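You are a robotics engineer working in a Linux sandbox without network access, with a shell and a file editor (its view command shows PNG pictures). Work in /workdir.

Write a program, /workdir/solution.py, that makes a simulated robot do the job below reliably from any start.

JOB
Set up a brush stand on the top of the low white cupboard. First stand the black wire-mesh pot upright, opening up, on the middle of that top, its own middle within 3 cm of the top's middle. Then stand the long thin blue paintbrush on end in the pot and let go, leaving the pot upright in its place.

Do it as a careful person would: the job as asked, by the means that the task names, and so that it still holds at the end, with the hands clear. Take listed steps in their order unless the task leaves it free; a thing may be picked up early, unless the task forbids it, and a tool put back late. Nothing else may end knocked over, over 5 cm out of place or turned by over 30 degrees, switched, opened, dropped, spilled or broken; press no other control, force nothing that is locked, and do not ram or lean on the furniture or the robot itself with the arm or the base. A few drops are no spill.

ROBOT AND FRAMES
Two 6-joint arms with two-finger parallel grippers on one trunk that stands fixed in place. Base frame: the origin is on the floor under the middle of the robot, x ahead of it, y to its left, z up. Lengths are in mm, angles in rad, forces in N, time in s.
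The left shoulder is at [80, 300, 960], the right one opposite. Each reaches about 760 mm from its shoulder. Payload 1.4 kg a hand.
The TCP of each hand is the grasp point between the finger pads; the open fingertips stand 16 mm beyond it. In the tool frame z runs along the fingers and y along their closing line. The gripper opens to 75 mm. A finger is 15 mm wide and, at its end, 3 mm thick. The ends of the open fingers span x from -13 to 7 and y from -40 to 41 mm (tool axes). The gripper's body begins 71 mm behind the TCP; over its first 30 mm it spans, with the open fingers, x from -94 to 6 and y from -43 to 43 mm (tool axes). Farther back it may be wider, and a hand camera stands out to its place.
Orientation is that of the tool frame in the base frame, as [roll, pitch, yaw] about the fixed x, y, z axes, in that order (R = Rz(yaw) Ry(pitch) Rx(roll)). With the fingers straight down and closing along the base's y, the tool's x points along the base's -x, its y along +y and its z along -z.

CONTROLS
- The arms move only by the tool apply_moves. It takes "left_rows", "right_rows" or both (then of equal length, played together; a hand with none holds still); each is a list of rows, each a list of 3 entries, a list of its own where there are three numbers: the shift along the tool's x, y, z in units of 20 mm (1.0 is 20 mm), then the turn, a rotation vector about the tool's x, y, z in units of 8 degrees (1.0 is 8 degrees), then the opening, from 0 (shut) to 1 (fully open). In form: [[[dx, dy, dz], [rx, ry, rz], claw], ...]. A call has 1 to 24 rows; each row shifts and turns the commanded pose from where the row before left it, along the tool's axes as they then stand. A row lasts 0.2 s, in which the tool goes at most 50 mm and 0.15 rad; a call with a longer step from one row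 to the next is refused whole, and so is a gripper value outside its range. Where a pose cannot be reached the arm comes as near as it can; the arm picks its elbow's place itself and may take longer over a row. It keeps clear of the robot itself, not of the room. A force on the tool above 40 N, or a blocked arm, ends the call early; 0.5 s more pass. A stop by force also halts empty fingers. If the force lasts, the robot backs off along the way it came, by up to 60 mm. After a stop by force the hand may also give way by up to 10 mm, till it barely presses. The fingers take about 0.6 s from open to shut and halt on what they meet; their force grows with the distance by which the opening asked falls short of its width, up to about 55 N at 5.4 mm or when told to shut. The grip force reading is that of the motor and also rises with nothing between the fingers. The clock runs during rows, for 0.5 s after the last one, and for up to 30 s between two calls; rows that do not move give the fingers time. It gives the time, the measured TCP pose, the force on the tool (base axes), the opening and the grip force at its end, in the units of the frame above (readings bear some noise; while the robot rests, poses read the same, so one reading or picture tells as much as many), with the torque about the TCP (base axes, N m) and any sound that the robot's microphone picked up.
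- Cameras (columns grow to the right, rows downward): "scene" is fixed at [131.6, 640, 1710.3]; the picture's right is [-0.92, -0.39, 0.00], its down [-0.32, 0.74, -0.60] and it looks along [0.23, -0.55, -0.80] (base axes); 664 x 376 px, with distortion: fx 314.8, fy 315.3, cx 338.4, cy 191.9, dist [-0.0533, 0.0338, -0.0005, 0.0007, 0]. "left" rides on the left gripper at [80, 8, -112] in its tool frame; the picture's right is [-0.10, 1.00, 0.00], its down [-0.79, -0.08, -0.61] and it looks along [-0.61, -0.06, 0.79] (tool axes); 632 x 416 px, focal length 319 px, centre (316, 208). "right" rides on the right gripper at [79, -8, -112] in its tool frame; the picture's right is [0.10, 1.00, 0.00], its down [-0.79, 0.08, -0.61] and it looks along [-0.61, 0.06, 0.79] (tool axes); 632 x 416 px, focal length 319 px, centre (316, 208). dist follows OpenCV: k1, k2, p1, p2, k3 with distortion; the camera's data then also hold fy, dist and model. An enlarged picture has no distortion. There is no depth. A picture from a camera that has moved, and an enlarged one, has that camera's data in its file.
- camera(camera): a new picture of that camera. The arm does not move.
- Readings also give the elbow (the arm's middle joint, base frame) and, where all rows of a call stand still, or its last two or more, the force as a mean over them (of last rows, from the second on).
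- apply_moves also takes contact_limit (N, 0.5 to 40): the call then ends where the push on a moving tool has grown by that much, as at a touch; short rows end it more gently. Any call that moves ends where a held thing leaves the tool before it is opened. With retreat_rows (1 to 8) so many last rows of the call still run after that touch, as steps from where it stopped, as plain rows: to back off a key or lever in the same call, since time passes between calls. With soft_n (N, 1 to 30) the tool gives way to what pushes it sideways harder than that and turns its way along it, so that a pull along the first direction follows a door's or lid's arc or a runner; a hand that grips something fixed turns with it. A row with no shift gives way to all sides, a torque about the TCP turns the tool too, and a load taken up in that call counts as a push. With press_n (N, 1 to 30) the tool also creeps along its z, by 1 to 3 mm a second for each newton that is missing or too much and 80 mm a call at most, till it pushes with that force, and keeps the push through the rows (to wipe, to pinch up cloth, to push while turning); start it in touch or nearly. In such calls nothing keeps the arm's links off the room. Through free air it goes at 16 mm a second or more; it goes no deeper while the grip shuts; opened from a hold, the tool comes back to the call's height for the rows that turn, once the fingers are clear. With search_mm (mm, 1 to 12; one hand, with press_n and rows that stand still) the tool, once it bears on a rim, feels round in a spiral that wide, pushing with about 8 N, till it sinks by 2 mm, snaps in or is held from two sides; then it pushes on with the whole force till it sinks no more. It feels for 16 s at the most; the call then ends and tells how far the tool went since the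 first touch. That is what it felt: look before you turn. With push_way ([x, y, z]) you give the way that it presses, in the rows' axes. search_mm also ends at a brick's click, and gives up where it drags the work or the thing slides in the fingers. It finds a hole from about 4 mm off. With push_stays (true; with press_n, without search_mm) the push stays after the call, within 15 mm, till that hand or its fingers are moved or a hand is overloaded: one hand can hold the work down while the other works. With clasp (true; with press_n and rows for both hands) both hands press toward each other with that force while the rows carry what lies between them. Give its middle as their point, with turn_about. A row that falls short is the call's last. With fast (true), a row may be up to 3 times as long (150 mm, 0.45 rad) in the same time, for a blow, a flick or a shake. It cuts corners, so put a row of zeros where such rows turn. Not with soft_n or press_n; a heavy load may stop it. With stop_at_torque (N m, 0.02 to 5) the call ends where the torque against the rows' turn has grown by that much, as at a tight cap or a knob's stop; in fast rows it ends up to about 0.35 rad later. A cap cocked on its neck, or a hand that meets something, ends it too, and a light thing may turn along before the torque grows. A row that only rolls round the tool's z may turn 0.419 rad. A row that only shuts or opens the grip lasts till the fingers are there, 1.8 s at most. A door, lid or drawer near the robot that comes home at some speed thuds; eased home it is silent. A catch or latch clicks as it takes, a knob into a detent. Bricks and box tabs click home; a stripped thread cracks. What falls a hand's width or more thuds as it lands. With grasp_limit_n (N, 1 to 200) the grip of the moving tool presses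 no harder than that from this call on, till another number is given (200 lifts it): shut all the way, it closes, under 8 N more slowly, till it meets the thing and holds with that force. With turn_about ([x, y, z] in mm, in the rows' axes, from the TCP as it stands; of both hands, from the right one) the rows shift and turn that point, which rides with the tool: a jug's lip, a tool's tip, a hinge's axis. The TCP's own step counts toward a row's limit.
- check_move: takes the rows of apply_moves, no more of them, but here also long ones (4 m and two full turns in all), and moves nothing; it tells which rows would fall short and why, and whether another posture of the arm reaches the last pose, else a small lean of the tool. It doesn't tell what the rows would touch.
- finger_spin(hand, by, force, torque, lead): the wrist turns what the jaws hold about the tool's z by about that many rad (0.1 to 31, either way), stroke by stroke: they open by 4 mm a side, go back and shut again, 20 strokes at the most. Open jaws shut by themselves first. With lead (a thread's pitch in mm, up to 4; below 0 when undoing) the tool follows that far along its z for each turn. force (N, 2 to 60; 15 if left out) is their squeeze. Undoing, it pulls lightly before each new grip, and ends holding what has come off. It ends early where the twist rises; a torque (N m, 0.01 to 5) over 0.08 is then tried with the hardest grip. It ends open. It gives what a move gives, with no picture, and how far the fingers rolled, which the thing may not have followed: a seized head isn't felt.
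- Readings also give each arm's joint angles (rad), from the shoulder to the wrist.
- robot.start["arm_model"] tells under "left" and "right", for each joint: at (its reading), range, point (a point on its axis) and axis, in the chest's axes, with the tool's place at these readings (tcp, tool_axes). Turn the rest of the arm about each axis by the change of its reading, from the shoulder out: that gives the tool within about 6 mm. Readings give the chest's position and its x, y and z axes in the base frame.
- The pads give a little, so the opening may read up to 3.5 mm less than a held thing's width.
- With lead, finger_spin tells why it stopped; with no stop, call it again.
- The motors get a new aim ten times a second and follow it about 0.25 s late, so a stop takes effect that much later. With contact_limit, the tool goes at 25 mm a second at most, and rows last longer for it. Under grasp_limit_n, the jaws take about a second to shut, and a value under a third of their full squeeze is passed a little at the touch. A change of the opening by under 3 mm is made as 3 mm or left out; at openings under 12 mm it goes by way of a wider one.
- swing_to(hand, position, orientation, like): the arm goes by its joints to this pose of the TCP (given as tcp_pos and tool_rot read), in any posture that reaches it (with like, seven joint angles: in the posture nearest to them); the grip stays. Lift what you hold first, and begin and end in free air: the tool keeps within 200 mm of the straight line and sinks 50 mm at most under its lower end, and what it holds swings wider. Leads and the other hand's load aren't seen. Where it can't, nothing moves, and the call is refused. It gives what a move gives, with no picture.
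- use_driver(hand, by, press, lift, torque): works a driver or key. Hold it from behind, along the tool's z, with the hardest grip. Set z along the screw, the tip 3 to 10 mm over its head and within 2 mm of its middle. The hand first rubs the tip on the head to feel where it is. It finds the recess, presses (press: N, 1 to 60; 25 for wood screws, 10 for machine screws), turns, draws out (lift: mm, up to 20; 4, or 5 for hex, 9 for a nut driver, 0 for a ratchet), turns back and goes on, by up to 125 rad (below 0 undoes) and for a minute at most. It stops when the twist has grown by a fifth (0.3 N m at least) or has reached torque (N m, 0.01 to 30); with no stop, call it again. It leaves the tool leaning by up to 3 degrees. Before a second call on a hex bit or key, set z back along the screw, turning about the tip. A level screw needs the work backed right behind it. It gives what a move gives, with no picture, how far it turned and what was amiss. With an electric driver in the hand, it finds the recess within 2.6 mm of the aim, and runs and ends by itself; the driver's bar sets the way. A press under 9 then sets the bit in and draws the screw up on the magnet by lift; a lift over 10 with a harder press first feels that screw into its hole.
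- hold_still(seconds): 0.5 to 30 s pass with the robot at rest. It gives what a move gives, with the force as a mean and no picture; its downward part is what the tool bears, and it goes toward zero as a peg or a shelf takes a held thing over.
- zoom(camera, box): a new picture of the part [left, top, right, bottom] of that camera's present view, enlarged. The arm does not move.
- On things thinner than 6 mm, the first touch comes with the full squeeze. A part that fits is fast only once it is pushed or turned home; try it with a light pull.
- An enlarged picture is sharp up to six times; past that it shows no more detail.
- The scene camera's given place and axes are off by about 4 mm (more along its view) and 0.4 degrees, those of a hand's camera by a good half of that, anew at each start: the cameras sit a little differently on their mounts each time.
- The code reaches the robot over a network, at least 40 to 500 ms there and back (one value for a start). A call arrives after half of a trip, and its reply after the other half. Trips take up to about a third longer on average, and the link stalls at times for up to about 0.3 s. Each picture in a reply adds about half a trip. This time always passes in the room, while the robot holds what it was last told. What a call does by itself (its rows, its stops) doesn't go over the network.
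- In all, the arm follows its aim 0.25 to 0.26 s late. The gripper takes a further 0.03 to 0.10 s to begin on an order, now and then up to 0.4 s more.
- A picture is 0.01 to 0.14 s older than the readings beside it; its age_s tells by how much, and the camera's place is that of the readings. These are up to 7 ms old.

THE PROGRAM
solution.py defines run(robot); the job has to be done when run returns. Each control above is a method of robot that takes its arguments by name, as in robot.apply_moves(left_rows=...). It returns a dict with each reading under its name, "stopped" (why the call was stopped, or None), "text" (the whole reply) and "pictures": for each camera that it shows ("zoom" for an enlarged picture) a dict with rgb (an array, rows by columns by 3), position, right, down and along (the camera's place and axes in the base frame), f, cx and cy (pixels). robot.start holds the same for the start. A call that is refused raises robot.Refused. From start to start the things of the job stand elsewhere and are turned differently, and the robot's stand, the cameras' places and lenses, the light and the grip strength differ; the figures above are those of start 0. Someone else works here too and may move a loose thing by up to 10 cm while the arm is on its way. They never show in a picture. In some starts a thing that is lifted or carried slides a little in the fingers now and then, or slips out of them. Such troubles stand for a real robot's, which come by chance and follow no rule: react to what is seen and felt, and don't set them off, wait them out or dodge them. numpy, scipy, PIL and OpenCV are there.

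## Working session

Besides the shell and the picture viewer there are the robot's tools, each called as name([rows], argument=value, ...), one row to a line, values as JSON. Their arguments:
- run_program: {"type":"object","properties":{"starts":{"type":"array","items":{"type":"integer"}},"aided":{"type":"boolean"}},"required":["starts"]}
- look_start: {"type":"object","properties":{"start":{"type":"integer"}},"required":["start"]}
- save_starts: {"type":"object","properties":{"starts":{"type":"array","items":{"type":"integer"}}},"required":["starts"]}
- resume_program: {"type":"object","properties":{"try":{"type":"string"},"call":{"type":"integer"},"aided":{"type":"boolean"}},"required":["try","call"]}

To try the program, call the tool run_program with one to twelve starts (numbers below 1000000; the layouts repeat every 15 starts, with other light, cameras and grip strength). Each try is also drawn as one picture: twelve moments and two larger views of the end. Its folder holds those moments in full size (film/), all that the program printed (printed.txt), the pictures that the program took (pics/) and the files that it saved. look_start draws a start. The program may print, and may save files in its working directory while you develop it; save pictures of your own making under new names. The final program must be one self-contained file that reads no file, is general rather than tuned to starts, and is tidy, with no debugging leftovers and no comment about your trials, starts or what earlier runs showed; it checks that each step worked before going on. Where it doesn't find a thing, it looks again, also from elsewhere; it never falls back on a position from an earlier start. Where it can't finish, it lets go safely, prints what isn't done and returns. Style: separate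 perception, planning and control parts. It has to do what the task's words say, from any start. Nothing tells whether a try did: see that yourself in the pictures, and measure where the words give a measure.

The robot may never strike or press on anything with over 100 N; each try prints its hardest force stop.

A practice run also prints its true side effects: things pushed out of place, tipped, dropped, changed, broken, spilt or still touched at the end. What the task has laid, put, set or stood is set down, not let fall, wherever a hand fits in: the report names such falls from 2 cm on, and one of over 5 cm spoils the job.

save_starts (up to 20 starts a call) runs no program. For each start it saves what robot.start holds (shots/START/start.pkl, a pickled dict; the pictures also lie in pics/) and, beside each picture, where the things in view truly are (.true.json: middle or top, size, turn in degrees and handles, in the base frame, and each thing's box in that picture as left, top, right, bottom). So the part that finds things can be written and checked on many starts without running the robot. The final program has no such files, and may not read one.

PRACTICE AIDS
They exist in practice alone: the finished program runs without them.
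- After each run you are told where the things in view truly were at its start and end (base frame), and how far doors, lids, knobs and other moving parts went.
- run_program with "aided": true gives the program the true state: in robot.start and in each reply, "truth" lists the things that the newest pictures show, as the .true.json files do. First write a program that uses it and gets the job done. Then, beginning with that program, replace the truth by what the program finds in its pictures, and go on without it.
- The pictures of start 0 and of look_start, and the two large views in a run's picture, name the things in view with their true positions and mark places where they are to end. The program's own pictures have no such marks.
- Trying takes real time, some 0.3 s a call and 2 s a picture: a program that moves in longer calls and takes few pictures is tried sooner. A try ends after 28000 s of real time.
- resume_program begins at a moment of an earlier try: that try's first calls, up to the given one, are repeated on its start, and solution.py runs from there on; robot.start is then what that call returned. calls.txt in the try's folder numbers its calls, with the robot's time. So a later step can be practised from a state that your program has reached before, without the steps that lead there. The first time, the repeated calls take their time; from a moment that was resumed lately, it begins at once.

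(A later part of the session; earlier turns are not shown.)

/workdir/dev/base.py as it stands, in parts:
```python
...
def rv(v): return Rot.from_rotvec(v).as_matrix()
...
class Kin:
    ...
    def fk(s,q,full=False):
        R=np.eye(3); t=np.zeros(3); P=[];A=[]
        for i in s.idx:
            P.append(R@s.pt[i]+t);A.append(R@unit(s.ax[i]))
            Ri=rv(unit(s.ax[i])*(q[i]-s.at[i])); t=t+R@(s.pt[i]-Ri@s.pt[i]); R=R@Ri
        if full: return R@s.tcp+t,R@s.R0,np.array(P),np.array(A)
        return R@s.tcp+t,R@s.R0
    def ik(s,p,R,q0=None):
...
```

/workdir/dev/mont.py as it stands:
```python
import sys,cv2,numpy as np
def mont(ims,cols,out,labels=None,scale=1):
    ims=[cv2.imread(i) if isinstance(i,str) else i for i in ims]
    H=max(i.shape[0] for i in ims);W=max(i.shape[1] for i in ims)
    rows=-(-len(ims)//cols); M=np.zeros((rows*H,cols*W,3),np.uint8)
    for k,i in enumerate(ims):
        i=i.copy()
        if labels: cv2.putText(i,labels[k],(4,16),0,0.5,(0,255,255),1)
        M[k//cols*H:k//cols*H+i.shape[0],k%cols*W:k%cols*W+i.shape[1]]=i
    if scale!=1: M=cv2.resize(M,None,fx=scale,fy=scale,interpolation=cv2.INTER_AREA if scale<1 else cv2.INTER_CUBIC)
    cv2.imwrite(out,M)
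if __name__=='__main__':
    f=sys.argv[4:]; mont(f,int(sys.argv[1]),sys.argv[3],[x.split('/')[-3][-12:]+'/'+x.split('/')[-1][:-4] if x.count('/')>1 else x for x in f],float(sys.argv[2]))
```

```bash
cd /workdir; grep -h MOVED runs/005*/printed.txt; grep -h ">>" runs/005*/printed.txt | sort | uniq -c; cat > dev/lag.py <<'E'
import sys; sys.path.insert(0,'/workdir/dev')
from base import *
np.set_printoptions(precision=2,suppress=True,linewidth=200,sign=' ')
st,C=pickle.load(open(sys.argv[1]+'/calls.pkl','rb'))
K=Kin(st,'right')
def pose(r,h): return np.array(r[h+'_tcp_pos']),Rot.from_euler('xyz',r[h+'_tool_rot']).as_matrix()
p,R=pose(st,'right'); q=np.array(st['right_joint angles'])
for h,rows,k,r in C:
    if h!='right': continue
    for d,w,c in rows:
        p=p+R@np.array(d)*20; R=R@rv(np.radians(np.array(w)*8))
    qm=np.array(r['right_joint angles']); qc,e=K.ik(p,R,qm); qm2,_=K.ik(*pose(r,'right'),qm)
    print(f"{r['time_s']:5.1f} dq",np.degrees(qm-q)[K.idx].round(1),'lag',np.degrees(qc-qm2)[K.idx],'dp',(p-pose(r,'right')[0]).round(1),'fk',(K.fk(qm)[0]-pose(r,'right')[0]).round(1)); q=qm
E
python3 dev/lag.py runs/005_start8; python3 dev/lag.py runs/005_start6
```

```text
MOVED {'name': 'fine brush', 'centre': [522.0, -77.0, 805.0], 'size': [225.0, 9.0, 10.0], 'yaw': -176.0, 'tilt': 0, 'foot_top_z': [800.0, 810.0]}
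      1    >> ['right hand out of reach, approached as far as the arm can: row 3 (row 3: joint 4 at its end (1 is at the shoulder); short by 10.0 mm and 0.0 rad)']
      1    >> ['right hand out of reach, approached as far as the arm can: row 3 (row 3: joint 4 at its end (1 is at the shoulder); short by 12.0 mm and 0.0 rad)']
      9    >> ['stops so far: 1']
      1    >> ['the left forearm leant on something, up to 18 N', 'stops so far: 1', 'stopped in row 12 (left hand): the arm was blocked; the commanded pose is now the measured one']
  7.0 dq [ -0.1 -13.5   0.3   4.2  -0.3   0.2] lag [-0.04 -0.96 -0.2   0.15 -0.06  0.17] dp [ 0.2  0.1  6. ] fk [-0.4  0.1 -0. ]
  9.1 dq [ 18.6   5.3  -8.  -18.8   0.1   0.2] lag [ 0.22  0.21  0.14 -0.85  0.23  0.08] dp [ 2.4  2.  -1.2] fk [ 0.   0.2 -0.1]
 11.1 dq [ -4.2   8.3  11.9 -48.6  -3.9  -2.3] lag [-0.2   0.25  0.42 -0.26 -0.11 -0.34] dp [-0.6 -2.1 -4.6] fk [-0.1  0.5  0.8]
 11.9 dq [-0.3  0.   0.5  0.2 -0.1 -0.2] lag [-0.29  0.01  0.74 -0.17 -0.32 -0.44] dp [-2.2 -2.8 -4.8] fk [-0.2  0.8  0.9]
 13.5 dq [-0.2  3.7  5.3 -8.4 -0.3 -0.3] lag [-0.2   0.57  0.56 -0.76 -0.15 -0.26] dp [-0.9 -2.  -6.8] fk [-0.5  0.   0.1]
 14.3 dq [ 0.   0.5  0.  -0.5  0.   0.1] lag [-0.17  0.66  0.43 -1.02 -0.04 -0.1 ] dp [ 0.3 -1.5 -5.9] fk [-0.2 -0.4 -0.4]
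 17.6 dq [ 0.   0.2  0.2 -1.   0.  -0.1] lag [-0.18  0.45  0.32 -0.12 -0.2  -0.12] dp [-1.5 -1.6 -6. ] fk [-0.2 -0.1 -0. ]
 19.0 dq [ 0.  -1.2 -1.7  6.2  0.   0. ] lag [-0.16 -1.5  -0.92 -0.33 -0.04 -0.09] dp [  7.2   0.3  21.3] fk [ 0.1 -0.4  0.9]
 19.9 dq [ 0.  -2.1 -1.5  0.6  0.   0. ] lag [-0.09 -1.26 -0.63 -1.16  0.18 -0.06] dp [  6.9   0.2  20. ] fk [-0.2 -0.1 -0.4]
 23.5 dq [ 23.7  29.4 -53.1  22.2   2.   -0.4] lag [ 0.24  0.5  -1.47 -0.22 -0.01  0.1 ] dp [ 1.7  5.1  6.2] fk [-0.4  0.3 -0.3]
 24.4 dq [ 0.3  1.7 -1.   0.8 -0.6  0.8] lag [ 0.28  0.04 -0.14 -1.1  -0.25  0.5 ] dp [-0.1  5.6  4.1] fk [ 0.2  0.   0.3]
 26.4 dq [ 0.1  0.3  5.7 -5.9 -0.1  0.1] lag [ 0.21  0.38  0.34 -2.09 -0.51  0.81] dp [ 0.4  6.2 -0.3] fk [-0.2 -0.   0.5]
 27.4 dq [ 0.   0.   0.1 -1.5  0.   0.4] lag [ 0.25  0.38  0.31 -0.8  -0.39  0.39] dp [-2.2  3.8 -4.2] fk [ 0.   0.2  0.5]
 29.2 dq [  0.    0.7 -12.6  13.1   0.    0.1] lag [ 0.13 -0.86 -0.75  0.41 -0.57  0.32] dp [-1.6  3.1 14.3] fk [ 0.1 -0.1 -0.2]
 30.9 dq [  3.4 -19.1  14.9  26.3   2.1   1.4] lag [ 0.16 -0.52 -0.3   0.52  0.12  0.33] dp [-1.9  0.3  5.7] fk [ 0.   0.1 -0.4]
 34.6 dq [-23.5  -2.    4.8  33.4   0.6 -71.2] lag [-0.23 -0.91  0.46 -0.04  0.   -0.57] dp [-0.6 -2.1  4.5] fk [ 0.   0.2 -0. ]
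 36.6 dq [  8.7   7.7   4.6 -13.7   0.1   7.9] lag [ 0.17  0.63  0.55 -0.45  0.04  0.21] dp [-2.2  0.4 -7.1] fk [-0.7 -0.1 -0.4]
 37.4 dq [ 0.2  1.6  0.6 -0.4  0.   0.7] lag [ 0.23  0.78 -0.41 -0.31  0.05  0.25] dp [ 0.9  2.4 -4.3] fk [ 0.1 -0.7 -0.2]
 38.2 dq [ 0.1  0.3 -1.1  0.2  0.1  0. ] lag [ 0.24  0.73 -0.52 -0.22 -0.04  0.25] dp [ 1.   2.8 -3.5] fk [ 0.4 -0.   0.2]
 39.9 dq [ 0.1  1.6  3.6 -5.7  0.   0. ] lag [ 0.13  0.71  0.32 -0.54 -0.16  0.25] dp [-1.7  0.9 -6.9] fk [-0.5 -0.3 -0.3]
 40.7 dq [ 0.   0.4  0.7 -1.2  0.   0. ] lag [ 0.15  0.73  0.27 -0.51 -0.16  0.26] dp [-1.8  1.  -6.8] fk [-0.1 -0.   0.7]
 41.6 dq [ 0.   0.4  1.  -1.4  0.   0. ] lag [ 0.15  0.83 -0.   -0.35 -0.16  0.26] dp [-1.4  1.2 -6.5] fk [-0.1 -0.   0.4]
 42.4 dq [ 0.   0.2  0.1 -0.4  0.   0. ] lag [ 0.13  1.22  0.59 -1.22 -0.21  0.24] dp [ -2.    0.9 -12. ] fk [ 0.1  0.  -0.1]
 43.2 dq [ 0.   0.   0.1  0.   0.1  0. ] lag [ 0.13  1.76  1.18 -2.35 -0.21  0.25] dp [ -2.1   0.9 -18.7] fk [-0.4 -0.4 -0.2]
 45.3 dq [ 0.2 -0.3  0.8  0.9 -0.2  0.7] lag [-0.08  2.04  0.39 -3.36 -0.   -0.48] dp [  6.3   2.4 -18. ] fk [ 0.3 -0.6  0.1]
 47.1 dq [ 0.1 -1.6 -5.1  6.8  0.   0. ] lag [-0.08 -0.51 -1.01  0.49 -0.08 -0.37] dp [ 3.9  1.4  7.9] fk [-0.3  0.5  0.5]
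 49.7 dq [ -1.2 -35.9  25.8 -15.9   1.   30.9] lag [-0.19 -0.78  0.63 -0.83  0.36  0.49] dp [ 1.  -1.8  2.7] fk [ 0.1  0.3  0. ]
 58.8 dq [ 15.5   8.4   1.  -64.5  -0.2  30.7] lag [ 0.12  0.77 -0.35 -1.22 -0.07  0.36] dp [ 1.9  4.1  0. ] fk [-0.3  0.1  0.3]
 60.2 dq [  0.4  24.1 -35.    9.8  -0.2   0.6] lag [ 0.06  0.91 -0.96  0.37 -0.66  0.36] dp [-0.1  3.8 -4.1] fk [-0.2  0.4  0.7]
 61.1 dq [-0.1  0.   0.1  0.5 -1.   0.1] lag [ 0.06  0.8  -0.62  0.87 -0.2   0.29] dp [-0.3  1.8 -7.6] fk [ 0.  -0.4 -0.3]
 61.9 dq [-0.1  0.  -0.1  1.4  0.1  0. ] lag [ 0.23  0.61 -0.03 -0.24  0.26  0.23] dp [-0.3  2.6 -6. ] fk [-0.2 -0.2  0. ]
 64.5 dq [ 0.3  4.9  1.  -1.6  0.5  0.1] lag [ 0.07  0.92 -0.51 -0.06  0.05  0.1 ] dp [ 0.9  1.8 -6.5] fk [ 0. -0. -0.]
 67.0 dq [-0.1  8.6 -8.7  7.3  0.1  0. ] lag [-0.02  0.64 -0.17 -0.22 -0.34 -0.13] dp [ 0.2  1.  -5.5] fk [-0.3  0.1 -0.1]
 69.2 dq [ 0.   0.   0.  -0.1 -0.1  0. ] lag [-0.    0.66 -0.11 -0.3  -0.21 -0.13] dp [ 0.3  0.9 -5.9] fk [-0.3  0.5 -0. ]
 71.0 dq [  0.  -22.8  35.  -10.7  -0.1   0. ] lag [ 0.06 -0.91  0.6  -0.87 -0.05 -0.07] dp [-0.6  0.4  8. ] fk [-0.9  0.3 -0.6]
 73.0 dq [ -0.3   2.6 -26.4  53.9  -0.1  -0.5] lag [-0.3   0.92 -1.17  0.55 -0.37 -0.31] dp [ 2.8 -0.2 -2.2] fk [ 0.  -0.2 -0.2]
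  8.8 dq [  0.2 -14.3  -4.3  10.    0.    0.1] lag [-0.01 -0.5  -0.43  0.27  0.39  0.08] dp [ 0.8 -1.1  3.8] fk [ 0.2  0.3  0. ]
 10.7 dq [  8.7  -6.9   6.2 -20.1   0.9   0.2] lag [-0.08 -0.34  0.26 -0.43  0.02 -0.15] dp [ 0.6 -0.5  0.7] fk [ 0.2 -0.1 -0.3]
 13.2 dq [ -7.3   8.8  14.6 -51.8  -6.5  -3.9] lag [ 0.03  0.6   0.89 -1.33 -0.05 -0.03] dp [-0.7  0.3 -6.1] fk [-0.1  0.1  0.1]
 14.2 dq [ 0.1  1.   1.4 -1.9  0.1  0.1] lag [ 0.03  0.49  0.18 -0.23 -0.2  -0.15] dp [-0.5  0.6 -3.8] fk [ 0.2  0.2 -0.4]
 16.5 dq [ -0.2   7.2   5.  -11.8  -0.5  -0.2] lag [ 0.19  0.16  0.41 -0.35  0.16 -0.06] dp [-1.6  0.8 -2.7] fk [ 0.4  0.3  0.2]
 19.4 dq [ 0.3  0.   0.3 -1.   0.3 -0.1] lag [ 0.01  0.13  0.16  0.64  0.01  0.07] dp [-2.9  0.  -3.9] fk [-0.1  0.4 -0.2]
 21.9 dq [ 0.  -3.8 -2.6  9.7  0.   0.1] lag [-0.09 -0.89 -0.86 -0.66 -0.13 -0.01] dp [ 7.4 -0.1 13.7] fk [ 0.2  0.1  0.5]
 23.0 dq [ 0.1 -1.2 -1.1 -0.3  0.3  0. ] lag [-0.25 -0.78 -0.67 -1.74 -0.47 -0.05] dp [ 8.7 -0.2 15.6] fk [ 0.2  0.3  0.5]
 28.1 dq [ 38.   31.4 -42.    9.    3.    0.1] lag [ 0.35  0.15 -1.43  0.16 -0.14 -0.29] dp [ 2.   6.5  8.6] fk [ 0.1  0.2 -0.4]
 29.2 dq [ 0.6  1.6 -1.   0.9 -0.7  0.7] lag [ 0.21 -0.15 -1.1  -0.04 -0.38  0.44] dp [ 1.5  6.   9.5] fk [ 0.1 -0.4 -0.5]
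 31.8 dq [ 0.1  2.   1.5 -4.5  0.   0.8] lag [-0.01  0.47  0.69 -1.76 -0.55  0.47] dp [-0.4  2.1 -3.8] fk [ 0.7 -0.2  0.4]
 32.9 dq [-0.1  0.1  1.7 -4.1 -0.2  0.2] lag [-0.08  1.1   0.62  0.71 -0.54  0.16] dp [ -5.4  -3.4 -17.2] fk [ 0.5  0.4  0.5]
 34.0 dq [-0.2  0.1  0.1  0.1 -0.5  0. ] lag [ 0.01  1.56  0.74  2.91 -0.09 -0.14] dp [-10.8  -8.8 -29.3] fk [ 0.1  0.2 -0.6]
 35.3 dq [ 0.   0.   0.1  0.9  0.1  0.1] lag [-0.04  1.56  0.59  2.14 -0.19 -0.22] dp [ -8.5  -7.2 -25.7] fk [ 0.2 -0.3 -0.8]
 37.4 dq [ 0.1 -2.5 -7.  14.5 -0.1 -0.1] lag [-0.08 -0.73 -0.8   0.7   0.04 -0.15] dp [  2.    0.3  10.6] fk [ 0.5  0.1 -0.1]
 39.2 dq [  3.9 -15.9   1.1  34.5   3.9   1.6] lag [ 0.48 -1.52  1.35 -0.65  0.6   0.37] dp [-4.1 -0.9  4. ] fk [ 0.3  0.2 -0.4]
 44.9 dq [ -4.7 -10.   13.1  30.9   0.6 104.9] lag [-0.33 -0.35  0.2   0.31  0.06  0.31] dp [-0.1 -2.7  0.7] fk [ 0.3 -0.1 -0.2]
 47.6 dq [-16.3  -0.4  21.4 -19.5   0.1  -3.7] lag [-0.02  0.13  0.52 -0.96 -0.22  0.01] dp [ 0.3  0.7 -2.4] fk [ 0.2  0.   0.1]
 48.7 dq [ 0.   0.2  0.1 -1.6 -0.2 -0.2] lag [ 0.47  0.62  0.57 -0.72 -0.25  0.05] dp [-3.   2.  -4.8] fk [ 0.3 -0.1 -0.1]
 49.9 dq [ 0.8  0.5  0.2 -0.1  0.   0.1] lag [ 0.08  0.64  0.34 -0.33 -0.41 -0.03] dp [-2.5  0.6 -3.8] fk [ 0.6  0.1  0.5]
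 52.1 dq [-0.2  4.4  3.4 -7.2 -0.2  0. ] lag [-0.05  0.49  0.55 -0.69 -0.34 -0.1 ] dp [-2.1 -0.1 -3.8] fk [-0.2 -0.  -0.1]
 53.2 dq [ 0.1  1.2  0.6 -2.   0.   0.1] lag [-0.1   0.34  0.64 -0.61 -0.23 -0.14] dp [-2.6 -0.9 -3.5] fk [ 0.8  0.1  0. ]
 54.3 dq [ 0.   0.2  0.1 -0.4  0.   0. ] lag [-0.09  1.29  1.16 -1.98 -0.25 -0.13] dp [-3.  -1.  -9.3] fk [ 0.8  0.2  0.1]
 56.6 dq [ 0.   0.1  0.2 -2.2 -0.1  0.3] lag [-0.13  1.18  1.08  0.27 -0.24 -0.47] dp [-11.   -4.7  -9. ] fk [-0.1 -0.1 -0.2]
 59.0 dq [-0.2 -5.7 -6.1 15.   0.  -0.1] lag [ 0.04 -0.72 -0.29  0.15 -0.22 -0.4 ] dp [ 1.5  1.7  4.5] fk [ 0.4  0.3 -0. ]
 62.9 dq [  3.1   4.3 -30.4  -0.6  -2.1 -51.2] lag [ 0.24  0.29 -0.4  -0.29 -0.48 -0.47] dp [ 0.9  3.6  1. ] fk [ 0.1 -0.  -0.1]
 74.1 dq [ 16.6  -8.6  22.  -67.2   2.2 -49.3] lag [ 0.46 -0.49  0.36 -1.22 -0.64 -0.43] dp [-3.9  3.9  6. ] fk [ 0.2  0.6 -0.2]
 75.5 dq [  0.5  17.6 -19.6  -0.2   0.1  -0.2] lag [ 0.39  0.83 -0.94 -0.04 -0.4  -0.59] dp [-0.4  6.1 -0.2] fk [ 0.8 -0.2  0.2]
 76.6 dq [-0.2  1.4 -1.   1.   0.2 -0.5] lag [ 0.36  0.77 -1.09 -0.02 -0.54 -0.3 ] dp [-0.5  6.5  1.4] fk [ 0.3  0.   0.6]
 80.1 dq [ 0.2  5.7  0.5 -1.7  0.   0.1] lag [ 0.19  0.91 -0.29 -0.56 -0.7  -0.13] dp [-0.7  4.7 -4.7] fk [ 0.1  0.4  0.2]
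 83.1 dq [-0.2  6.1 -1.1  0.9 -0.2  0.1] lag [ 0.15  1.88 -1.4   1.2  -0.72 -0.1 ] dp [ -0.6   4.4 -12.8] fk [ 0.3 -0.2 -0.4]
 85.6 dq [ 0.   0.3 -0.1  0.3 -0.1  0. ] lag [ 0.24  1.54 -1.41  0.92 -0.51 -0.12] dp [-0.3  5.1 -8.2] fk [ 0.2  0.6  1.2]
 87.6 dq [ -0.1 -17.6  18.9   0.7   0.1   0. ] lag [ 0.22 -0.49  0.29 -0.64 -0.75 -0.17] dp [-2.7  3.   4.4] fk [-0.3  0.2  0.1]
 90.3 dq [  1.4  -2.2 -18.6  51.9   0.4   1.1] lag [ 0.45  0.77 -0.72  0.08 -0.04 -0.36] dp [-0.3  4.4 -1.3] fk [ 0.3  0.1  0.3]
```

```bash
cd /workdir; mkdir -p src; cat > src/00_head.py <<'E'
"""Set up a brush stand: mesh pot on the middle of the cupboard's top, paintbrush on end in it.

Lengths are in mm and angles in rad; places are in the base frame unless said otherwise.
The file has four parts: perception, planning, control, and the job that ties them together.
"""
from dataclasses import dataclass

import cv2
import numpy as np
from scipy import ndimage
from scipy.optimize import least_squares
from scipy.spatial.transform import Rotation

# Sizes of the things.
TOP_Z, TOP_LENGTH, TOP_DEPTH, DOOR_THICKNESS = 800.0, 800.0, 400.0, 20.0
POT_RADIUS, POT_HEIGHT, POT_BAND, POT_FLOOR = 40.0, 98.0, 8.0, 4.0
BRUSH_LENGTH, HANDLE_LENGTH, BRISTLE_LENGTH, BRUSH_RADIUS = 225.0, 166.0, 29.0, 4.5
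FINGERTIP = 16.0

UP = np.array([0.0, 0.0, 1.0])
FLAT = np.array([1.0, 1.0, 0.0])
deg = np.radians


def unit(v):
    return v / np.linalg.norm(v, axis=-1, keepdims=True)


def heading(angle):
    return np.array([np.cos(angle), np.sin(angle), 0.0])


def bearing(v):
    return float(np.arctan2(v[1], v[0]))


def wrap(angle):
    return (angle + np.pi) % (2 * np.pi) - np.pi


def turn(rotation_vector):
    return Rotation.from_rotvec(rotation_vector).as_matrix()


def turn_between(a, b):
    """Rotation vector, in a's own axes, that takes orientation a to b."""
    return Rotation.from_matrix(a.T @ b).as_rotvec()


def flat_distance(a, b):
    return float(np.linalg.norm((a - b) * FLAT))


def segment_distance(points, a, b):
    share = np.clip((points - a) @ (b - a) / max((b - a) @ (b - a), 1e-9), 0.0, 1.0)
    return np.linalg.norm(points - a - np.multiply.outer(share, b - a), axis=-1)

E
cat > src/10_view.py <<'E'

# ---------------------------------------------------------------------------------------------
# Perception
# ---------------------------------------------------------------------------------------------

class View:
    """One picture with its camera."""

    def __init__(self, picture):
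        self.rgb = np.asarray(picture["rgb"], np.float32)
        self.position = np.array(picture["position"], float)
        self.axes = Rotation.from_matrix(
            [picture["right"], picture["down"], picture["along"]]).as_matrix()
        self.focal = np.array([picture["f"], picture.get("fy", picture["f"])], float)
        self.centre = np.array([picture["cx"], picture["cy"]], float)
        self.dist = np.array(picture.get("dist", np.zeros(5)), float)
        self.size = np.array(self.rgb.shape[1::-1])
        self.grey = cv2.GaussianBlur(self.rgb.mean(axis=2), (0, 0), 0.7)
        self.white = float(np.percentile(self.grey, 85))

    def project(self, points):
        local = (points - self.position) @ self.axes.T
        xy = local[..., :2] / np.maximum(local[..., 2:], 1.0)
        if self.dist.any():
            k1, k2, p1, p2, k3 = self.dist
            x, y = xy[..., 0], xy[..., 1]
            r2 = np.minimum(x * x + y * y, 3.0)
            gain = 1 + r2 * (k1 + r2 * (k2 + r2 * k3))
            xy = np.stack([x * gain + 2 * p1 * x * y + p2 * (r2 + 2 * x * x),
                           y * gain + 2 * p2 * x * y + p1 * (r2 + 2 * y * y)], axis=-1)
        return xy * self.focal + self.centre

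    def rays(self, pixels):
        xy = (np.asarray(pixels, float) - self.centre) / self.focal
        if self.dist.any():
            xy = cv2.undistortPoints(xy.reshape(-1, 1, 2), np.eye(3), self.dist).reshape(xy.shape)
        return unit(np.concatenate([xy, np.ones_like(xy[..., :1])], axis=-1) @ self.axes)

    def on_plane(self, pixels, point, normal=UP):
        """Where the rays through these pixels meet a plane."""
        rays = self.rays(pixels)
        return self.position + rays * ((point - self.position) @ normal / (rays @ normal))[..., None]

    def pixels_per_mm(self, point):
        return self.focal[0] / max((point - self.position) @ self.axes[2], 50.0)

    def shows(self, pixels, margin=0):
        return ((pixels >= margin) & (pixels <= self.size - 1 - margin)).all(axis=-1)

    @staticmethod
    def sample(image, pixels):
        """Values of an image at these pixels; NaN outside of it."""
        return ndimage.map_coordinates(image, [pixels[..., 1], pixels[..., 0]], order=1, cval=np.nan)


@dataclass
class Top:
    """The cupboard's top; its yaw is the heading from its front edge to its back edge."""
    middle: np.ndarray
    yaw: float

    def point(self, back, left):
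        return (self.middle + np.multiply.outer(back, heading(self.yaw))
                + np.multiply.outer(left, heading(self.yaw + np.pi / 2)))

    def margin(self, points):
        """How far the points lie inside of the top's edges."""
        offset = points - self.middle
        return np.minimum(TOP_DEPTH / 2 - abs(offset @ heading(self.yaw)),
                          TOP_LENGTH / 2 - abs(offset @ heading(self.yaw + np.pi / 2)))

    def grid(self, step):
        back, left = np.meshgrid(np.arange(-TOP_DEPTH / 2, TOP_DEPTH / 2, step),
                                 np.arange(-TOP_LENGTH / 2, TOP_LENGTH / 2, step))
        return self.point(back.ravel(), left.ravel())


def find_top(view):
    """Match the outline of the top, which is brighter than all round it, in a view from above."""
    step = 2.0
    depth, length = round((TOP_DEPTH + DOOR_THICKNESS) / step), round(TOP_LENGTH / step)
    backs, lefts = np.arange(100.0, 1000.0, step), np.arange(-800.0, 800.0, step)
    log_grey = np.log(view.grey + 8)

    def match(yaw):
        frame = Top(UP * TOP_Z, yaw)
        plan = view.sample(log_grey, view.project(frame.point(*np.meshgrid(backs, lefts, indexing="ij"))))
        sums = []
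        for axis, span in ((0, length), (1, depth)):
            rise = np.nan_to_num(ndimage.gaussian_filter1d(plan, 1.5, axis=axis, order=1))
            rise = 0.6 * np.tanh(rise / 0.02) + 0.4 * np.tanh(rise / 0.08)
            sums.append(np.cumsum(rise, axis=1 - axis))
        across = sums[0][:, length:] - sums[0][:, :-length]
        along = sums[1][depth:] - sums[1][:-depth]
        score = (across[:-depth] - across[depth:]) / length + (along[:, :-length] - along[:, length:]) / depth
        score = ndimage.gaussian_filter(score, 1.0)
        i, j = np.unravel_index(score.argmax(), score.shape)
        middle = frame.point(backs[i] + DOOR_THICKNESS + TOP_DEPTH / 2, lefts[j] + TOP_LENGTH / 2)
        return score[i, j] / 4, Top(middle, yaw)

    _, rough = max((match(yaw) for yaw in deg(np.arange(-15, 15.1, 1.5))), key=lambda m: m[0])
    score, top = max((match(rough.yaw + d) for d in deg([-0.8, -0.4, 0, 0.4, 0.8])), key=lambda m: m[0])
    top.score = score
    return top if score > 0.2 else None

E
cat > src/20_pot.py <<'E'

@dataclass
class Pot:
    foot: np.ndarray
    axis: np.ndarray
    score: float = 1.0

    @property
    def mouth(self):
        return self.foot + self.axis * POT_HEIGHT

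    @property
    def middle(self):
        return self.foot + self.axis * POT_HEIGHT / 2


def pot_outline(feet, axis, eye, count):
    """Points on the outline of pots as the eye sees them: foot arc, rim arc and the two sides.

    Returns the points, the outline's direction at them and the way out of the pot, each as
    an array of pots by 3 * count points.
    """
    sight = eye - feet
    height = sight @ axis
    toward = sight - height[:, None] * axis
    limit = np.arccos(np.minimum(POT_RADIUS / np.linalg.norm(toward, axis=1), 0.99))[:, None]
    toward = unit(toward)
    span = np.linspace(-1, 1, count)
    sides = np.repeat([-1.0, 1.0], count // 2)
    rim = np.where(height[:, None] > POT_HEIGHT, np.pi + span * (np.pi - limit), span * limit)
    angles = np.hstack([span * limit, rim, sides * limit])[..., None]
    wall = np.tile(np.linspace(2 * POT_BAND, POT_HEIGHT - 2 * POT_BAND, count // 2), 2)
    levels = np.r_[np.zeros(count), np.full(count, POT_HEIGHT), wall][:, None]
    radii = np.repeat([POT_RADIUS, POT_RADIUS, POT_RADIUS - 1.0], count)[:, None]
    ends = np.repeat([-1.0, 1.0, 0.0], count)[:, None]
    radial = np.cos(angles) * toward[:, None] + np.sin(angles) * np.cross(axis, toward)[:, None]
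    points = feet[:, None] + (radii - 0.7 * abs(ends)) * radial + (levels - 0.7 * ends) * axis
    tangents = np.where(ends == 0, axis, np.cross(axis, radial))
    outward = unit(np.cross(tangents, points - eye))
    outward *= np.sign(np.sum(outward * (radial + ends * axis), axis=-1, keepdims=True))
    return points + 0.8 * abs(ends) * outward, tangents, outward


def search_pot(view, feet, step, keep):
    """The few of these places at which an upright pot best explains the picture."""
    reach = view.pixels_per_mm(feet.mean(axis=0)) * step
    kernel = np.ones((2 * int(reach / 2) + 1,) * 2, np.uint8)
    darkest = np.log(cv2.erode(view.grey, kernel) + 8)
    smooth = np.log(cv2.GaussianBlur(view.grey, (0, 0), max(reach / 4, 0.3)) + 8)
    scores = []
    for chunk in np.array_split(feet, len(feet) // 4000 + 1):
        points, _, outward = pot_outline(chunk, UP, view.position, 14)
        inner = view.sample(darkest, view.project(points - 2.0 * outward))
        outer = view.sample(smooth, view.project(points + (step + 1.5) * outward))
        contrast = np.nan_to_num(np.clip(outer - inner, -0.2, 1.0)).reshape(-1, 3, 14).mean(axis=2)
        scores.append(contrast @ [1.0, 1.0, 0.6] + contrast[:, :2].min(axis=1))
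    scores = np.concatenate(scores)
    best = []
    for _ in range(keep):
        best.append(feet[scores.argmax()])
        scores[np.linalg.norm(feet - best[-1], axis=1) < 4 * step] = -np.inf
    return best


def outline_edges(view, pot, reach):
    """Look across the pot's outline, so many pixels each way, for the step from dark to bright."""
    points, tangents, outward = (a[0] for a in pot_outline(pot.foot[None], pot.axis, view.position, 40))
    pixels = view.project(points)
    along = unit(view.project(points + tangents) - pixels)
    normals = along[:, ::-1] * [1, -1]
    normals *= np.sign(np.sum(normals * (view.project(points + outward) - pixels), axis=1))[:, None]
    width = max(1.5 * view.pixels_per_mm(pot.middle), 1.5)
    pad = int(2 * width + 1)
    offsets = np.arange(-2 * int(reach) - pad, 2 * int(reach) + pad + 1) / 2
    grid = (pixels[:, None, None] + offsets[:, None, None] * normals[:, None, None]
            + np.linspace(-width, width, 5)[:, None] * along[:, None, None])
    profile = view.sample(view.grey, grid).mean(axis=2)
    mean = ndimage.uniform_filter1d(np.nan_to_num(profile), pad, axis=1)
    outer, inner = (np.roll(mean, s * (pad // 2 + 1), axis=1)[:, pad:-pad] for s in (-1, 1))
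    rise = ndimage.gaussian_filter1d(np.nan_to_num(profile), 2.0, axis=1, order=1)[:, pad:-pad]
    offsets = offsets[pad:-pad]
    pick = (np.maximum(rise, 0) * np.maximum(outer - inner, 0) * np.exp(-(offsets / reach) ** 2)).argmax(axis=1)
    rows = np.arange(len(pick))
    seen = np.isfinite(profile).all(axis=1) & (outer.max(axis=1) > 0.3 * view.white)
    found = seen & (inner[rows, pick] < 0.8 * outer[rows, pick])
    return pixels + offsets[pick, None] * normals, normals, seen, found


def fit_pot(view, pot, height_slack, tilt_slack):
    """Refine a pot's pose on its outline. The slacks tell how far its height and lean may be off."""
    def posed(x):
        return Pot(pot.mouth + x[:3] - POT_HEIGHT * (axis := turn([*x[3:], 0]) @ pot.axis), axis)

    def misses(x):
        guess = posed(x)
        points = pot_outline(guess.foot[None], guess.axis, view.position, 40)[0][0]
        return np.sum((view.project(points) - edges) * normals, axis=1)

    def residuals(x):
        miss = misses(x)[found] / noise
        return np.r_[np.sign(miss) * np.sqrt(np.log1p(miss ** 2)), x[2] / height_slack, x[3:] / tilt_slack]

    scale = view.pixels_per_mm(pot.middle)
    x = np.zeros(5)
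    for reach in (7.0, 5.0, 3.5, 2.0, 2.0):
        noise = max(0.25 * reach * scale, 0.5)
        edges, normals, seen, found = outline_edges(view, posed(x), max(reach * scale, 2.0))
        if found.sum() < 20:
            return Pot(pot.foot, pot.axis, 0.0)
        x = least_squares(residuals, x, x_scale=[1, 1, 1, 0.02, 0.02], max_nfev=15).x
    fitted = posed(x)
    agree = found & (abs(misses(x)) < max(0.8 * scale, 0.8))
    fitted.score = agree.sum() / max(seen.sum(), 70)
    fitted.info=(agree.reshape(3,-1).sum(1),seen.reshape(3,-1).sum(1))
    return fitted


def find_pot(view, feet, step, height_slack, tilt_slack):
    """The upright pot near one of these places, or None."""
    fits = [fit_pot(view, Pot(foot, UP), height_slack, tilt_slack) for foot in search_pot(view, feet, step, 3)]
    best = max(fits, key=lambda pot: pot.score)
    best.others=[round(f.score,2) for f in fits]
    return best


def places_round(point, radius, heights, step):
    side = np.arange(-radius, radius + 1, step)
    offsets = np.stack(np.meshgrid(side, side, heights), axis=-1).reshape(-1, 3)
    return point + offsets[np.hypot(offsets[:, 0], offsets[:, 1]) <= radius]

E
cat > dev/load.py <<'E'
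import glob,pickle,json,sys,time
sys.path.insert(0,'/workdir/dev')
from mont import mont
for _f in sorted(glob.glob('/workdir/src/[0-3]*.py')): exec(compile(open(_f).read(),_f,'exec'))
np.set_printoptions(precision=1,suppress=True,linewidth=200,sign=' ')
def truth(s):
    seen={}
    for c in ['scene','left','right']:
        for t in json.load(open(f'/workdir/shots/{s}/pics/000_{c}.true.json'))['things']: seen.setdefault(t['name'],t)
    return seen
def goal(T):
    st=T['stapler']['centre']; return np.array([round((st[0]-115)/5)*5,round((st[1]+290)/5)*5,800.])
def pose(r,h): return np.array(r[h+'_tcp_pos']),Rotation.from_euler('xyz',r[h+'_tool_rot']).as_matrix()
def drawpot(im,v,p):
    for q in v.project(pot_outline(p.foot[None],p.axis,v.position,40)[0][0]): cv2.circle(im,(int(q[0]*16),int(q[1]*16)),12,(0,255,0),-1,cv2.LINE_AA,4)
def bgr(v): return v.rgb[...,::-1].astype(np.uint8).copy()
E
cat > dev/t_top.py <<'E'
exec(open('/workdir/dev/load.py').read())
for s in sorted(int(x.split('/')[-1]) for x in glob.glob('/workdir/shots/*')):
    v=View(pickle.load(open(f'/workdir/shots/{s}/start.pkl','rb'))['pictures']['scene']); T=truth(s); t0=time.time()
    top=find_top(v); t1=time.time()
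    p=find_pot(v,top.grid(4),4,0.3,0.003)
    print(s,top.middle-goal(T),round(np.degrees(top.yaw),1),round(top.score,2),'pot',p.middle-T['pen pot']['centre'],'rel',p.middle-T['pen pot']['centre']-top.middle+goal(T),p.others,p.info,f'{t1-t0:.1f} {time.time()-t1:.1f}')
E
python3 dev/t_top.py
```

```text
0 [ 3.  6.  0.] 0.0 0.68 pot [ 4.   5.4  0. ] rel [ 1.  -0.6  0. ] [np.float64(0.87), np.float64(0.46), np.float64(0.53)] (array([ 40,  34,  30]), array([ 40,  40,  40])) 5.3 1.7
1 [  1. -10.   0.] 0.0 0.75 pot [  1.6 -11.8   0.1] rel [ 0.6 -1.8  0.1] [np.float64(0.99), np.float64(0.49), np.float64(0.61)] (array([ 40,  40,  39]), array([ 40,  40,  40])) 4.6 1.7
2 [ 0.3  1.9  0. ] 0.4 0.8 pot [ 1.9 -2.4  0.1] rel [ 1.6 -4.3  0.1] [np.float64(0.96), np.float64(0.57), np.float64(0.96)] (array([ 40,  40,  35]), array([ 40,  40,  40])) 4.2 1.3
3 [-9.  0.  0.] 0.0 0.67 pot [-6.  -0.8  0.1] rel [ 3.  -0.8  0.1] [np.float64(1.0), np.float64(0.25), np.float64(0.47)] (array([ 40,  40,  40]), array([ 40,  40,  40])) 3.9 1.3
4 [-3.  4.  0.] 0.0 0.78 pot [-1.2  2.1  0. ] rel [ 1.8 -1.9  0. ] [np.float64(1.0), np.float64(0.46), np.float64(0.32)] (array([ 40,  40,  40]), array([ 40,  40,  40])) 4.3 1.7
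5 [-6.3 -3.5  0. ] -0.4 0.81 pot [-6.9 -5.4  0. ] rel [-0.6 -1.8  0. ] [np.float64(0.98), np.float64(0.44), np.float64(0.42)] (array([ 40,  37,  40]), array([ 40,  40,  40])) 3.7 1.5
6 [-5.  0.  0.] 0.0 0.75 pot [-2.8 -4.9  0. ] rel [ 2.2 -4.9  0. ] [np.float64(1.0), np.float64(0.51), np.float64(1.0)] (array([ 40,  40,  40]), array([ 40,  40,  40])) 4.0 1.3
7 [-1.7  3.6  0. ] 0.4 0.61 pot [  17.6  365.     0. ] rel [  19.4  361.5    0. ] [np.float64(0.59), np.float64(0.59), np.float64(0.74)] (array([ 12,  26,  23]), array([ 15,  31,  36])) 3.8 1.3
8 [ 6. -6.  0.] 0.4 0.65 pot [  8.8 -11.2   0.1] rel [ 2.8 -5.2  0.1] [np.float64(0.99), np.float64(0.99), np.float64(0.26)] (array([ 40,  40,  39]), array([ 40,  40,  40])) 4.6 1.7
9 [  7. -12.   0.] 0.0 0.77 pot [  7.5 -13.5   0.1] rel [ 0.5 -1.5  0.1] [np.float64(0.99), np.float64(0.56), np.float64(0.43)] (array([ 40,  40,  39]), array([ 40,  40,  40])) 4.0 1.3
10 [-3.  2.  0.] 0.0 0.7 pot [-1.1  0.1  0. ] rel [ 1.9 -1.9  0. ] [np.float64(0.99), np.float64(0.46), np.float64(0.45)] (array([ 40,  40,  39]), array([ 40,  40,  40])) 3.1 1.2
11 [11. -8.  0.] 0.0 0.8 pot [11.  -9.4  0. ] rel [ 0.  -1.4  0. ] [np.float64(0.92), np.float64(0.44), np.float64(0.43)] (array([ 40,  32,  38]), array([ 40,  40,  40])) 3.6 1.1
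12 [-5. -4.  0.] 0.0 0.76 pot [-4.3 -5.9  0. ] rel [ 0.7 -1.9  0. ] [np.float64(0.78), np.float64(0.74), np.float64(0.6)] (array([ 14,  40,  39]), array([ 40,  40,  40])) 3.4 1.1
13 [-3. -4.  0.] 0.0 0.63 pot [-0.1 -2.1  0.1] rel [ 2.9  1.9  0.1] [np.float64(0.89), np.float64(0.43), np.float64(0.35)] (array([ 40,  31,  36]), array([ 40,  40,  40])) 4.4 1.6
14 [ 5. -6.  0.] 0.0 0.71 pot [ 7.3 -7.8  0.1] rel [ 2.3 -1.8  0.1] [np.float64(1.0), np.float64(0.34), np.float64(0.4)] (array([ 40,  40,  40]), array([ 40,  40,  40])) 3.9 1.3
```

```bash
cd /workdir; ls src dev runs; cat > dev/t_pot.py <<'E'
exec(open('/workdir/dev/load.py').read())
ims=[];lab=[]
for run in sys.argv[1:]:
    L=pickle.load(open(run+'/log.pkl','rb'))
    for l in L:
        if not(l['tag'].startswith('pot') or l['tag'] in('watch0','above','mid','in','end','survey','half')): continue
        if l['cam']=='right' and l['tag'] in('above','in'): continue
        v=View(l['pic']); T=l['truth']['pen pot']; foot=np.array(T['centre'])-49*UP; t0=time.time()
        if l['cam'] in('scene','zoom'): p=find_pot(v,Top(goal(l['truth']),0).grid(4),4,0.3,0.003)
        elif l['tag']=='potlook': p=find_pot(v,places_round(foot,130,np.arange(-30,31,6),5),5,12,0.05)
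        else: p=find_pot(v,places_round(foot,45,np.arange(-28,29,4),4),4,12,0.05)
        print(run[-8:],l['cam'],l['tag'].ljust(9),'mouth err',p.mouth-foot-98*UP,'lean',np.degrees(p.axis[:2]),'true tilt',T['tilt'],[float(o) for o in p.others],*p.info,f'{time.time()-t0:.1f}s')
        im=bgr(v); drawpot(im,v,p); ims.append(im); lab.append(run[-7:]+l['cam']+l['tag'])
mont(ims[:30],6,'/tmp/a.png',lab,0.5)
E
python3 dev/t_pot.py runs/005_start*
```

```text
dev:
aided.py
base.py
lag.py
load.py
mont.py
ortho.py
showlog.py
t_top.py

runs:
002_start13
003_start13
004_start9
005_start0
005_start2
005_start6
005_start7
005_start8

src:
00_head.py
10_view.py
20_pot.py
5_start0 scene survey    mouth err [ 4.   5.3  0. ] lean [-0.1 -0. ] true tilt 0 [0.87, 0.88, 0.27] [ 40  34  30] [ 40  39  39] 1.3s
5_start0 zoom half      mouth err [ 3.3  6.8  0.1] lean [-0.  -0.1] true tilt 0 [0.94, 0.94, 0.94] [ 40  32  31] [ 40  35  35] 1.0s
5_start0 right potlook   mouth err [ 0.7 -2.8  3.9] lean [-0.5 -1.2] true tilt 0 [0.98, 0.97, 0.98] [ 40  40  35] [ 40  40  37] 1.1s
5_start0 right potpre    mouth err [-0.6 -2.   4.1] lean [ 0.2 -1.5] true tilt 0 [0.64, 0.61, 0.73] [  0  40  11] [  0  40  12] 0.7s
5_start0 right potshut   mouth err [ 41.5  12.   11.5] lean [-2.3 -5.1] true tilt 3 [0.55, 0.66, 0.31] [  7  26  17] [ 13  26  37] 0.9s
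5_start0 right potlift   mouth err [ 14.9  11.2  10.4] lean [-4.2 -3.6] true tilt 2 [0.69, 0.65, 0.79] [  0  29  27] [  0  31  40] 0.9s
5_start0 right potcarry  mouth err [  4.3  30.3  10.4] lean [-1.5 -1. ] true tilt 2 [0.68, 0.77, 0.73] [  1  27  26] [  4  27  39] 0.8s
5_start0 right potdone   mouth err [ 0.5 -0.6  6.4] lean [ 0.7 -1.4] true tilt 0 [0.98, 0.98, 0.98] [ 40  40  38] [ 40  40  40] 0.6s
5_start0 left watch0    mouth err [ 3.2 -0.6 -1. ] lean [-0.1 -2.4] true tilt 0 [0.98, 0.99, 0.98] [ 40  40  39] [ 40  40  40] 0.5s
5_start0 left above     mouth err [ 3.1 -0.6 -0.9] lean [-0.1 -2.4] true tilt 0 [0.99, 0.99, 0.98] [ 40  40  39] [ 40  40  40] 0.5s
5_start0 left mid       mouth err [ 3.4 -0.6 -0.9] lean [-0.  -2.4] true tilt 0 [0.98, 0.98, 0.98] [ 40  39  39] [ 40  40  40] 0.5s
5_start0 left in        mouth err [ 3.  -0.5 -0.9] lean [-0.1 -2.3] true tilt 0 [0.98, 0.98, 0.98] [ 40  39  39] [ 40  40  40] 0.5s
5_start0 left end       mouth err [ 3.2 -0.4 -1. ] lean [-0.3 -2.2] true tilt 0 [0.97, 0.98, 0.98] [ 40  38  40] [ 40  40  40] 0.5s
5_start0 right end       mouth err [ 0.6 -0.9  5.9] lean [ 0.5 -1.7] true tilt 0 [0.96, 0.96, 0.96] [ 40  38  37] [ 40  40  40] 0.5s
5_start2 scene survey    mouth err [ 2.  -2.5  0.1] lean [ 0.  -0.1] true tilt 0 [0.95, 0.43, 0.95] [ 40  39  35] [ 40  40  40] 1.2s
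5_start2 zoom half      mouth err [ 0.2 -0.3  0.2] lean [ 0.2 -0.4] true tilt 0 [0.88, 0.88, 0.32] [ 40  34  32] [ 40  40  40] 1.0s
5_start2 right potlook   mouth err [ -5.9  -6.7 -16.1] lean [ 2.4  2.3] true tilt 0 [0.93, 0.93, 0.95] [ 40  32  40] [ 40  38  40] 1.0s
5_start2 right potpre    mouth err [  2.9  -7.1 -17.2] lean [ 3.5  2.4] true tilt 0 [0.54, 0.6, 0.59] [  0  40   2] [  0  40   2] 0.8s
5_start2 right potshut   mouth err [ 27.2   4.5  34.1] lean [ 1.7  3.8] true tilt 4 [0.34, 0.31, 0.21] [ 21   3   9] [ 40  23  33] 0.8s
5_start2 right potlift   mouth err [ 33.8  27.2 -17.6] lean [ 5.   2.7] true tilt 2 [0.33, 0.35, 0.76] [  0  34  25] [  0  39  39] 0.8s
5_start2 right potcarry  mouth err [ 30.9  33.1 -11.6] lean [ 1.8  1.7] true tilt 1 [0.35, 0.75, 0.38] [  0  38  22] [  0  40  40] 0.8s
5_start2 right potdone   mouth err [  2.6 -12.3 -15.3] lean [ 2.3  3.2] true tilt 0 [0.99, 0.99, 0.98] [ 40  40  39] [ 40  40  40] 0.6s
5_start2 left watch0    mouth err [ 2.  -7.1 -0.5] lean [ 0.7 -1.2] true tilt 0 [0.98, 0.98, 0.99] [ 40  40  39] [ 40  40  40] 0.5s
5_start2 left above     mouth err [ 2.  -7.  -0.5] lean [ 0.6 -1.1] true tilt 0 [0.98, 0.98, 0.98] [ 40  40  38] [ 40  40  40] 0.4s
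5_start2 left mid       mouth err [ 2.1 -7.  -0.5] lean [ 0.5 -1.2] true tilt 0 [0.98, 0.98, 0.98] [ 40  39  38] [ 40  40  40] 0.4s
5_start2 left in        mouth err [ 2.  -6.9 -0.5] lean [ 0.6 -1.1] true tilt 0 [0.98, 0.98, 0.98] [ 40  38  40] [ 40  40  40] 0.4s
5_start2 left end       mouth err [ 2.4 -6.8 -0.5] lean [ 0.7 -1.2] true tilt 0 [0.97, 0.97, 0.97] [ 40  38  38] [ 40  40  40] 0.4s
5_start2 right end       mouth err [  3.9 -14.2 -16.3] lean [ 2.1  3.2] true tilt 0 [0.99, 0.99, 0.99] [ 40  39  40] [ 40  40  40] 0.5s
5_start6 scene survey    mouth err [-2.9 -5.   0. ] lean [ 0. -0.] true tilt 0 [1.0, 1.0, 0.44] [ 40  40  40] [ 40  40  40] 1.0s
5_start6 zoom half      mouth err [-4.  -1.3  0.3] lean [ 0.1 -0.2] true tilt 0 [0.98, 0.98, 0.25] [ 40  38  40] [ 40  40  40] 1.0s
5_start6 right potlook   mouth err [  1.4   9.5  12.1] lean [-3.6 -2.9] true tilt 0 [0.99, 0.99, 0.53] [ 40  40  39] [ 40  40  40] 1.2s
5_start6 right potpre    mouth err [-2.4  4.2 12.9] lean [-2.6 -1.9] true tilt 0 [0.77, 0.83, 0.7] [  0  40  18] [  0  40  19] 0.7s
5_start6 right potshut   mouth err [ 31.5  38.2  22.6] lean [-2.9 -1.2] true tilt 1 [0.43, 0.77, 0.56] [  7  21  26] [ 15  21  33] 0.9s
5_start6 right potlift   mouth err [ 21.7  27.4  17.9] lean [-3.4  2.2] true tilt 15 [0.48, 0.45, 0.51] [ 10  25   8] [ 26  25  33] 0.9s
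5_start6 right potcarry  mouth err [  3.2  24.2  19.6] lean [-3.5 -2.5] true tilt 15 [0.68, 0.43, 0.61] [ 10  28  17] [ 15  29  37] 0.9s
5_start6 right potdone   mouth err [-5.9 16.  17.7] lean [-0.1 -4.1] true tilt 0 [0.97, 0.97, 0.96] [ 40  38  37] [ 40  40  39] 0.6s
5_start6 left watch0    mouth err [  1.4   4.  -15.2] lean [ 3.2 -1.2] true tilt 0 [0.99, 0.99, 0.99] [ 40  40  39] [ 40  40  40] 0.5s
5_start6 left above     mouth err [  1.2   4.1 -15. ] lean [ 3.3 -1.3] true tilt 0 [0.99, 0.99, 0.99] [ 40  40  39] [ 40  40  40] 0.6s
5_start6 left mid       mouth err [  1.5   3.9 -15.1] lean [ 3.4 -1.3] true tilt 0 [0.98, 0.98, 0.98] [ 40  39  39] [ 40  40  40] 0.5s
5_start6 left in        mouth err [  2.2   4.9 -15.2] lean [ 3.2 -1.2] true tilt 0 [0.98, 0.98, 0.98] [ 40  39  39] [ 40  40  40] 0.6s
5_start6 left end       mouth err [  1.5   4.9 -15. ] lean [ 3.6 -1.4] true tilt 0 [0.98, 0.98, 0.98] [ 40  39  39] [ 40  40  40] 0.5s
5_start6 right end       mouth err [-6.2 17.6 17.3] lean [ 0.2 -3.8] true tilt 0 [0.96, 0.96, 0.96] [ 40  37  38] [ 40  40  40] 0.5s
5_start7 scene survey    mouth err [ 3.4 -1.4  0. ] lean [-0. -0.] true tilt 0 [0.87, 0.53, 0.88] [ 40  32  29] [ 40  40  35] 1.0s
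5_start7 zoom half      mouth err [-0.7  2.8  0.1] lean [ 0. -0.] true tilt 0 [0.96, 0.97, 0.97] [ 40  39  30] [ 40  40  32] 0.8s
5_start7 right potlook   mouth err [-4.8  6.5  4.2] lean [-1.7  1.1] true tilt 0 [0.98, 0.99, 0.98] [ 40  38  34] [ 40  39  34] 0.9s
5_start7 right potpre    mouth err [-4.4 -5.7 -0.1] lean [-1.9  3.4] true tilt 0 [0.63, 0.59, 0.71] [  0  39  11] [  0  40  11] 0.6s
5_start7 right potshut   mouth err [ 23.6  29.8   4.4] lean [-1.2  0.9] true tilt 4 [0.71, 0.82, 0.73] [  4  30  26] [  4  31  38] 0.6s
5_start7 right potlift   mouth err [ 31.8   3.5   6.1] lean [-1.3 -1.7] true tilt 4 [0.68, 0.71, 0.32] [  1  22  27] [  1  27  38] 0.9s
5_start7 right potcarry  mouth err [  8.9  45.2   6.6] lean [-1.3  1.4] true tilt 3 [0.72, 0.79, 0.45] [  3  27  30] [  4  32  40] 0.7s
5_start7 right potdone   mouth err [-6.2  7.8  6.8] lean [-2.   0.5] true tilt 0 [0.99, 0.99, 0.99] [ 40  40  39] [ 40  40  40] 0.6s
5_start7 left watch0    mouth err [-1.2 -8.1 10.6] lean [-0.3 -0.9] true tilt 0 [1.0, 1.0, 1.0] [ 40  40  40] [ 40  40  40] 0.6s
5_start7 left above     mouth err [-1.3 -8.1 10.4] lean [-0.4 -0.8] true tilt 0 [1.0, 1.0, 1.0] [ 40  40  40] [ 40  40  40] 0.6s
5_start7 left mid       mouth err [-1.5 -8.  10.5] lean [-0.4 -0.9] true tilt 0 [0.98, 0.98, 0.98] [ 40  39  39] [ 40  40  40] 0.6s
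5_start7 left in        mouth err [-1.6 -7.9 10.6] lean [-0.6 -0.9] true tilt 0 [0.98, 0.98, 0.98] [ 40  38  40] [ 40  40  40] 0.6s
5_start7 left end       mouth err [-1.4 -8.6 10.4] lean [-0.8 -0.6] true tilt 0 [0.98, 0.98, 0.98] [ 40  38  39] [ 40  40  40] 0.7s
5_start7 right end       mouth err [-4.1  5.5  6.6] lean [-1.7  0.6] true tilt 0 [0.97, 0.96, 0.6] [ 40  38  38] [ 40  40  40] 0.7s
5_start8 scene survey    mouth err [  8.6 -11.2   0.1] lean [ 0.  -0.1] true tilt 0 [0.98, 1.0, 0.27] [ 40  40  40] [ 40  40  40] 1.1s
5_start8 zoom half      mouth err [ 8.2 -7.5  0.2] lean [-0.1 -0.1] true tilt 0 [0.98, 0.98, 0.21] [ 40  38  40] [ 40  40  40] 1.0s
5_start8 right potlook   mouth err [-1.6  2.4 -2.3] lean [ 1.5  0.4] true tilt 0 [0.97, 1.0, 0.97] [ 40  40  34] [ 40  40  34] 1.0s
5_start8 right potpre    mouth err [-1.1 -3.6 -2.2] lean [ 1.2  0.4] true tilt 0 [0.7, 0.6, 0.57] [  0  40   9] [  0  40   9] 0.6s
5_start8 right potshut   mouth err [ 30.5  22.1   4.8] lean [-1.7 -2.4] true tilt 1 [0.75, 0.74, 0.67] [  6  28  19] [  7  29  35] 0.6s
5_start8 right potlift   mouth err [ 26.8  17.4   4.9] lean [-2.1 -2.3] true tilt 1 [0.74, 0.74, 0.71] [  5  28  19] [  5  29  36] 0.7s
5_start8 right potcarry  mouth err [ 22.8  19.2   4.5] lean [ 1.4 -0.7] true tilt 0 [0.66, 0.8, 0.75] [  3  27  29] [  3  32  39] 0.7s
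5_start8 right potdone   mouth err [-1.9 -1.6 -1.2] lean [ 1.2  0.5] true tilt 0 [0.98, 0.98, 0.98] [ 40  40  37] [ 40  40  40] 0.5s
5_start8 left watch0    mouth err [ -2.9   3.8 -16.3] lean [ 3.3  0.3] true tilt 0 [1.0, 1.0, 1.0] [ 40  40  40] [ 40  40  40] 0.5s
5_start8 left above     mouth err [ -2.8   3.9 -16.3] lean [ 3.3  0.3] true tilt 0 [1.0, 1.0, 1.0] [ 40  40  40] [ 40  40  40] 0.5s
5_start8 left mid       mouth err [ -2.6   3.9 -16.2] lean [ 3.6  0.2] true tilt 0 [0.99, 1.0, 1.0] [ 40  40  40] [ 40  40  40] 0.5s
5_start8 left in        mouth err [ -2.6   3.7 -16.2] lean [ 3.6  0.2] true tilt 0 [0.98, 0.98, 0.98] [ 40  38  40] [ 40  40  40] 0.5s
5_start8 left end       mouth err [ -2.4   3.7 -16.2] lean [ 3.6  0.2] true tilt 0 [0.98, 0.98, 0.98] [ 40  38  40] [ 40  40  40] 0.5s
5_start8 right end       mouth err [ 0.4 -3.7 -2. ] lean [ 1.3  0.6] true tilt 0 [0.96, 0.96, 0.96] [ 40  38  37] [ 40  40  40] 0.5s
```

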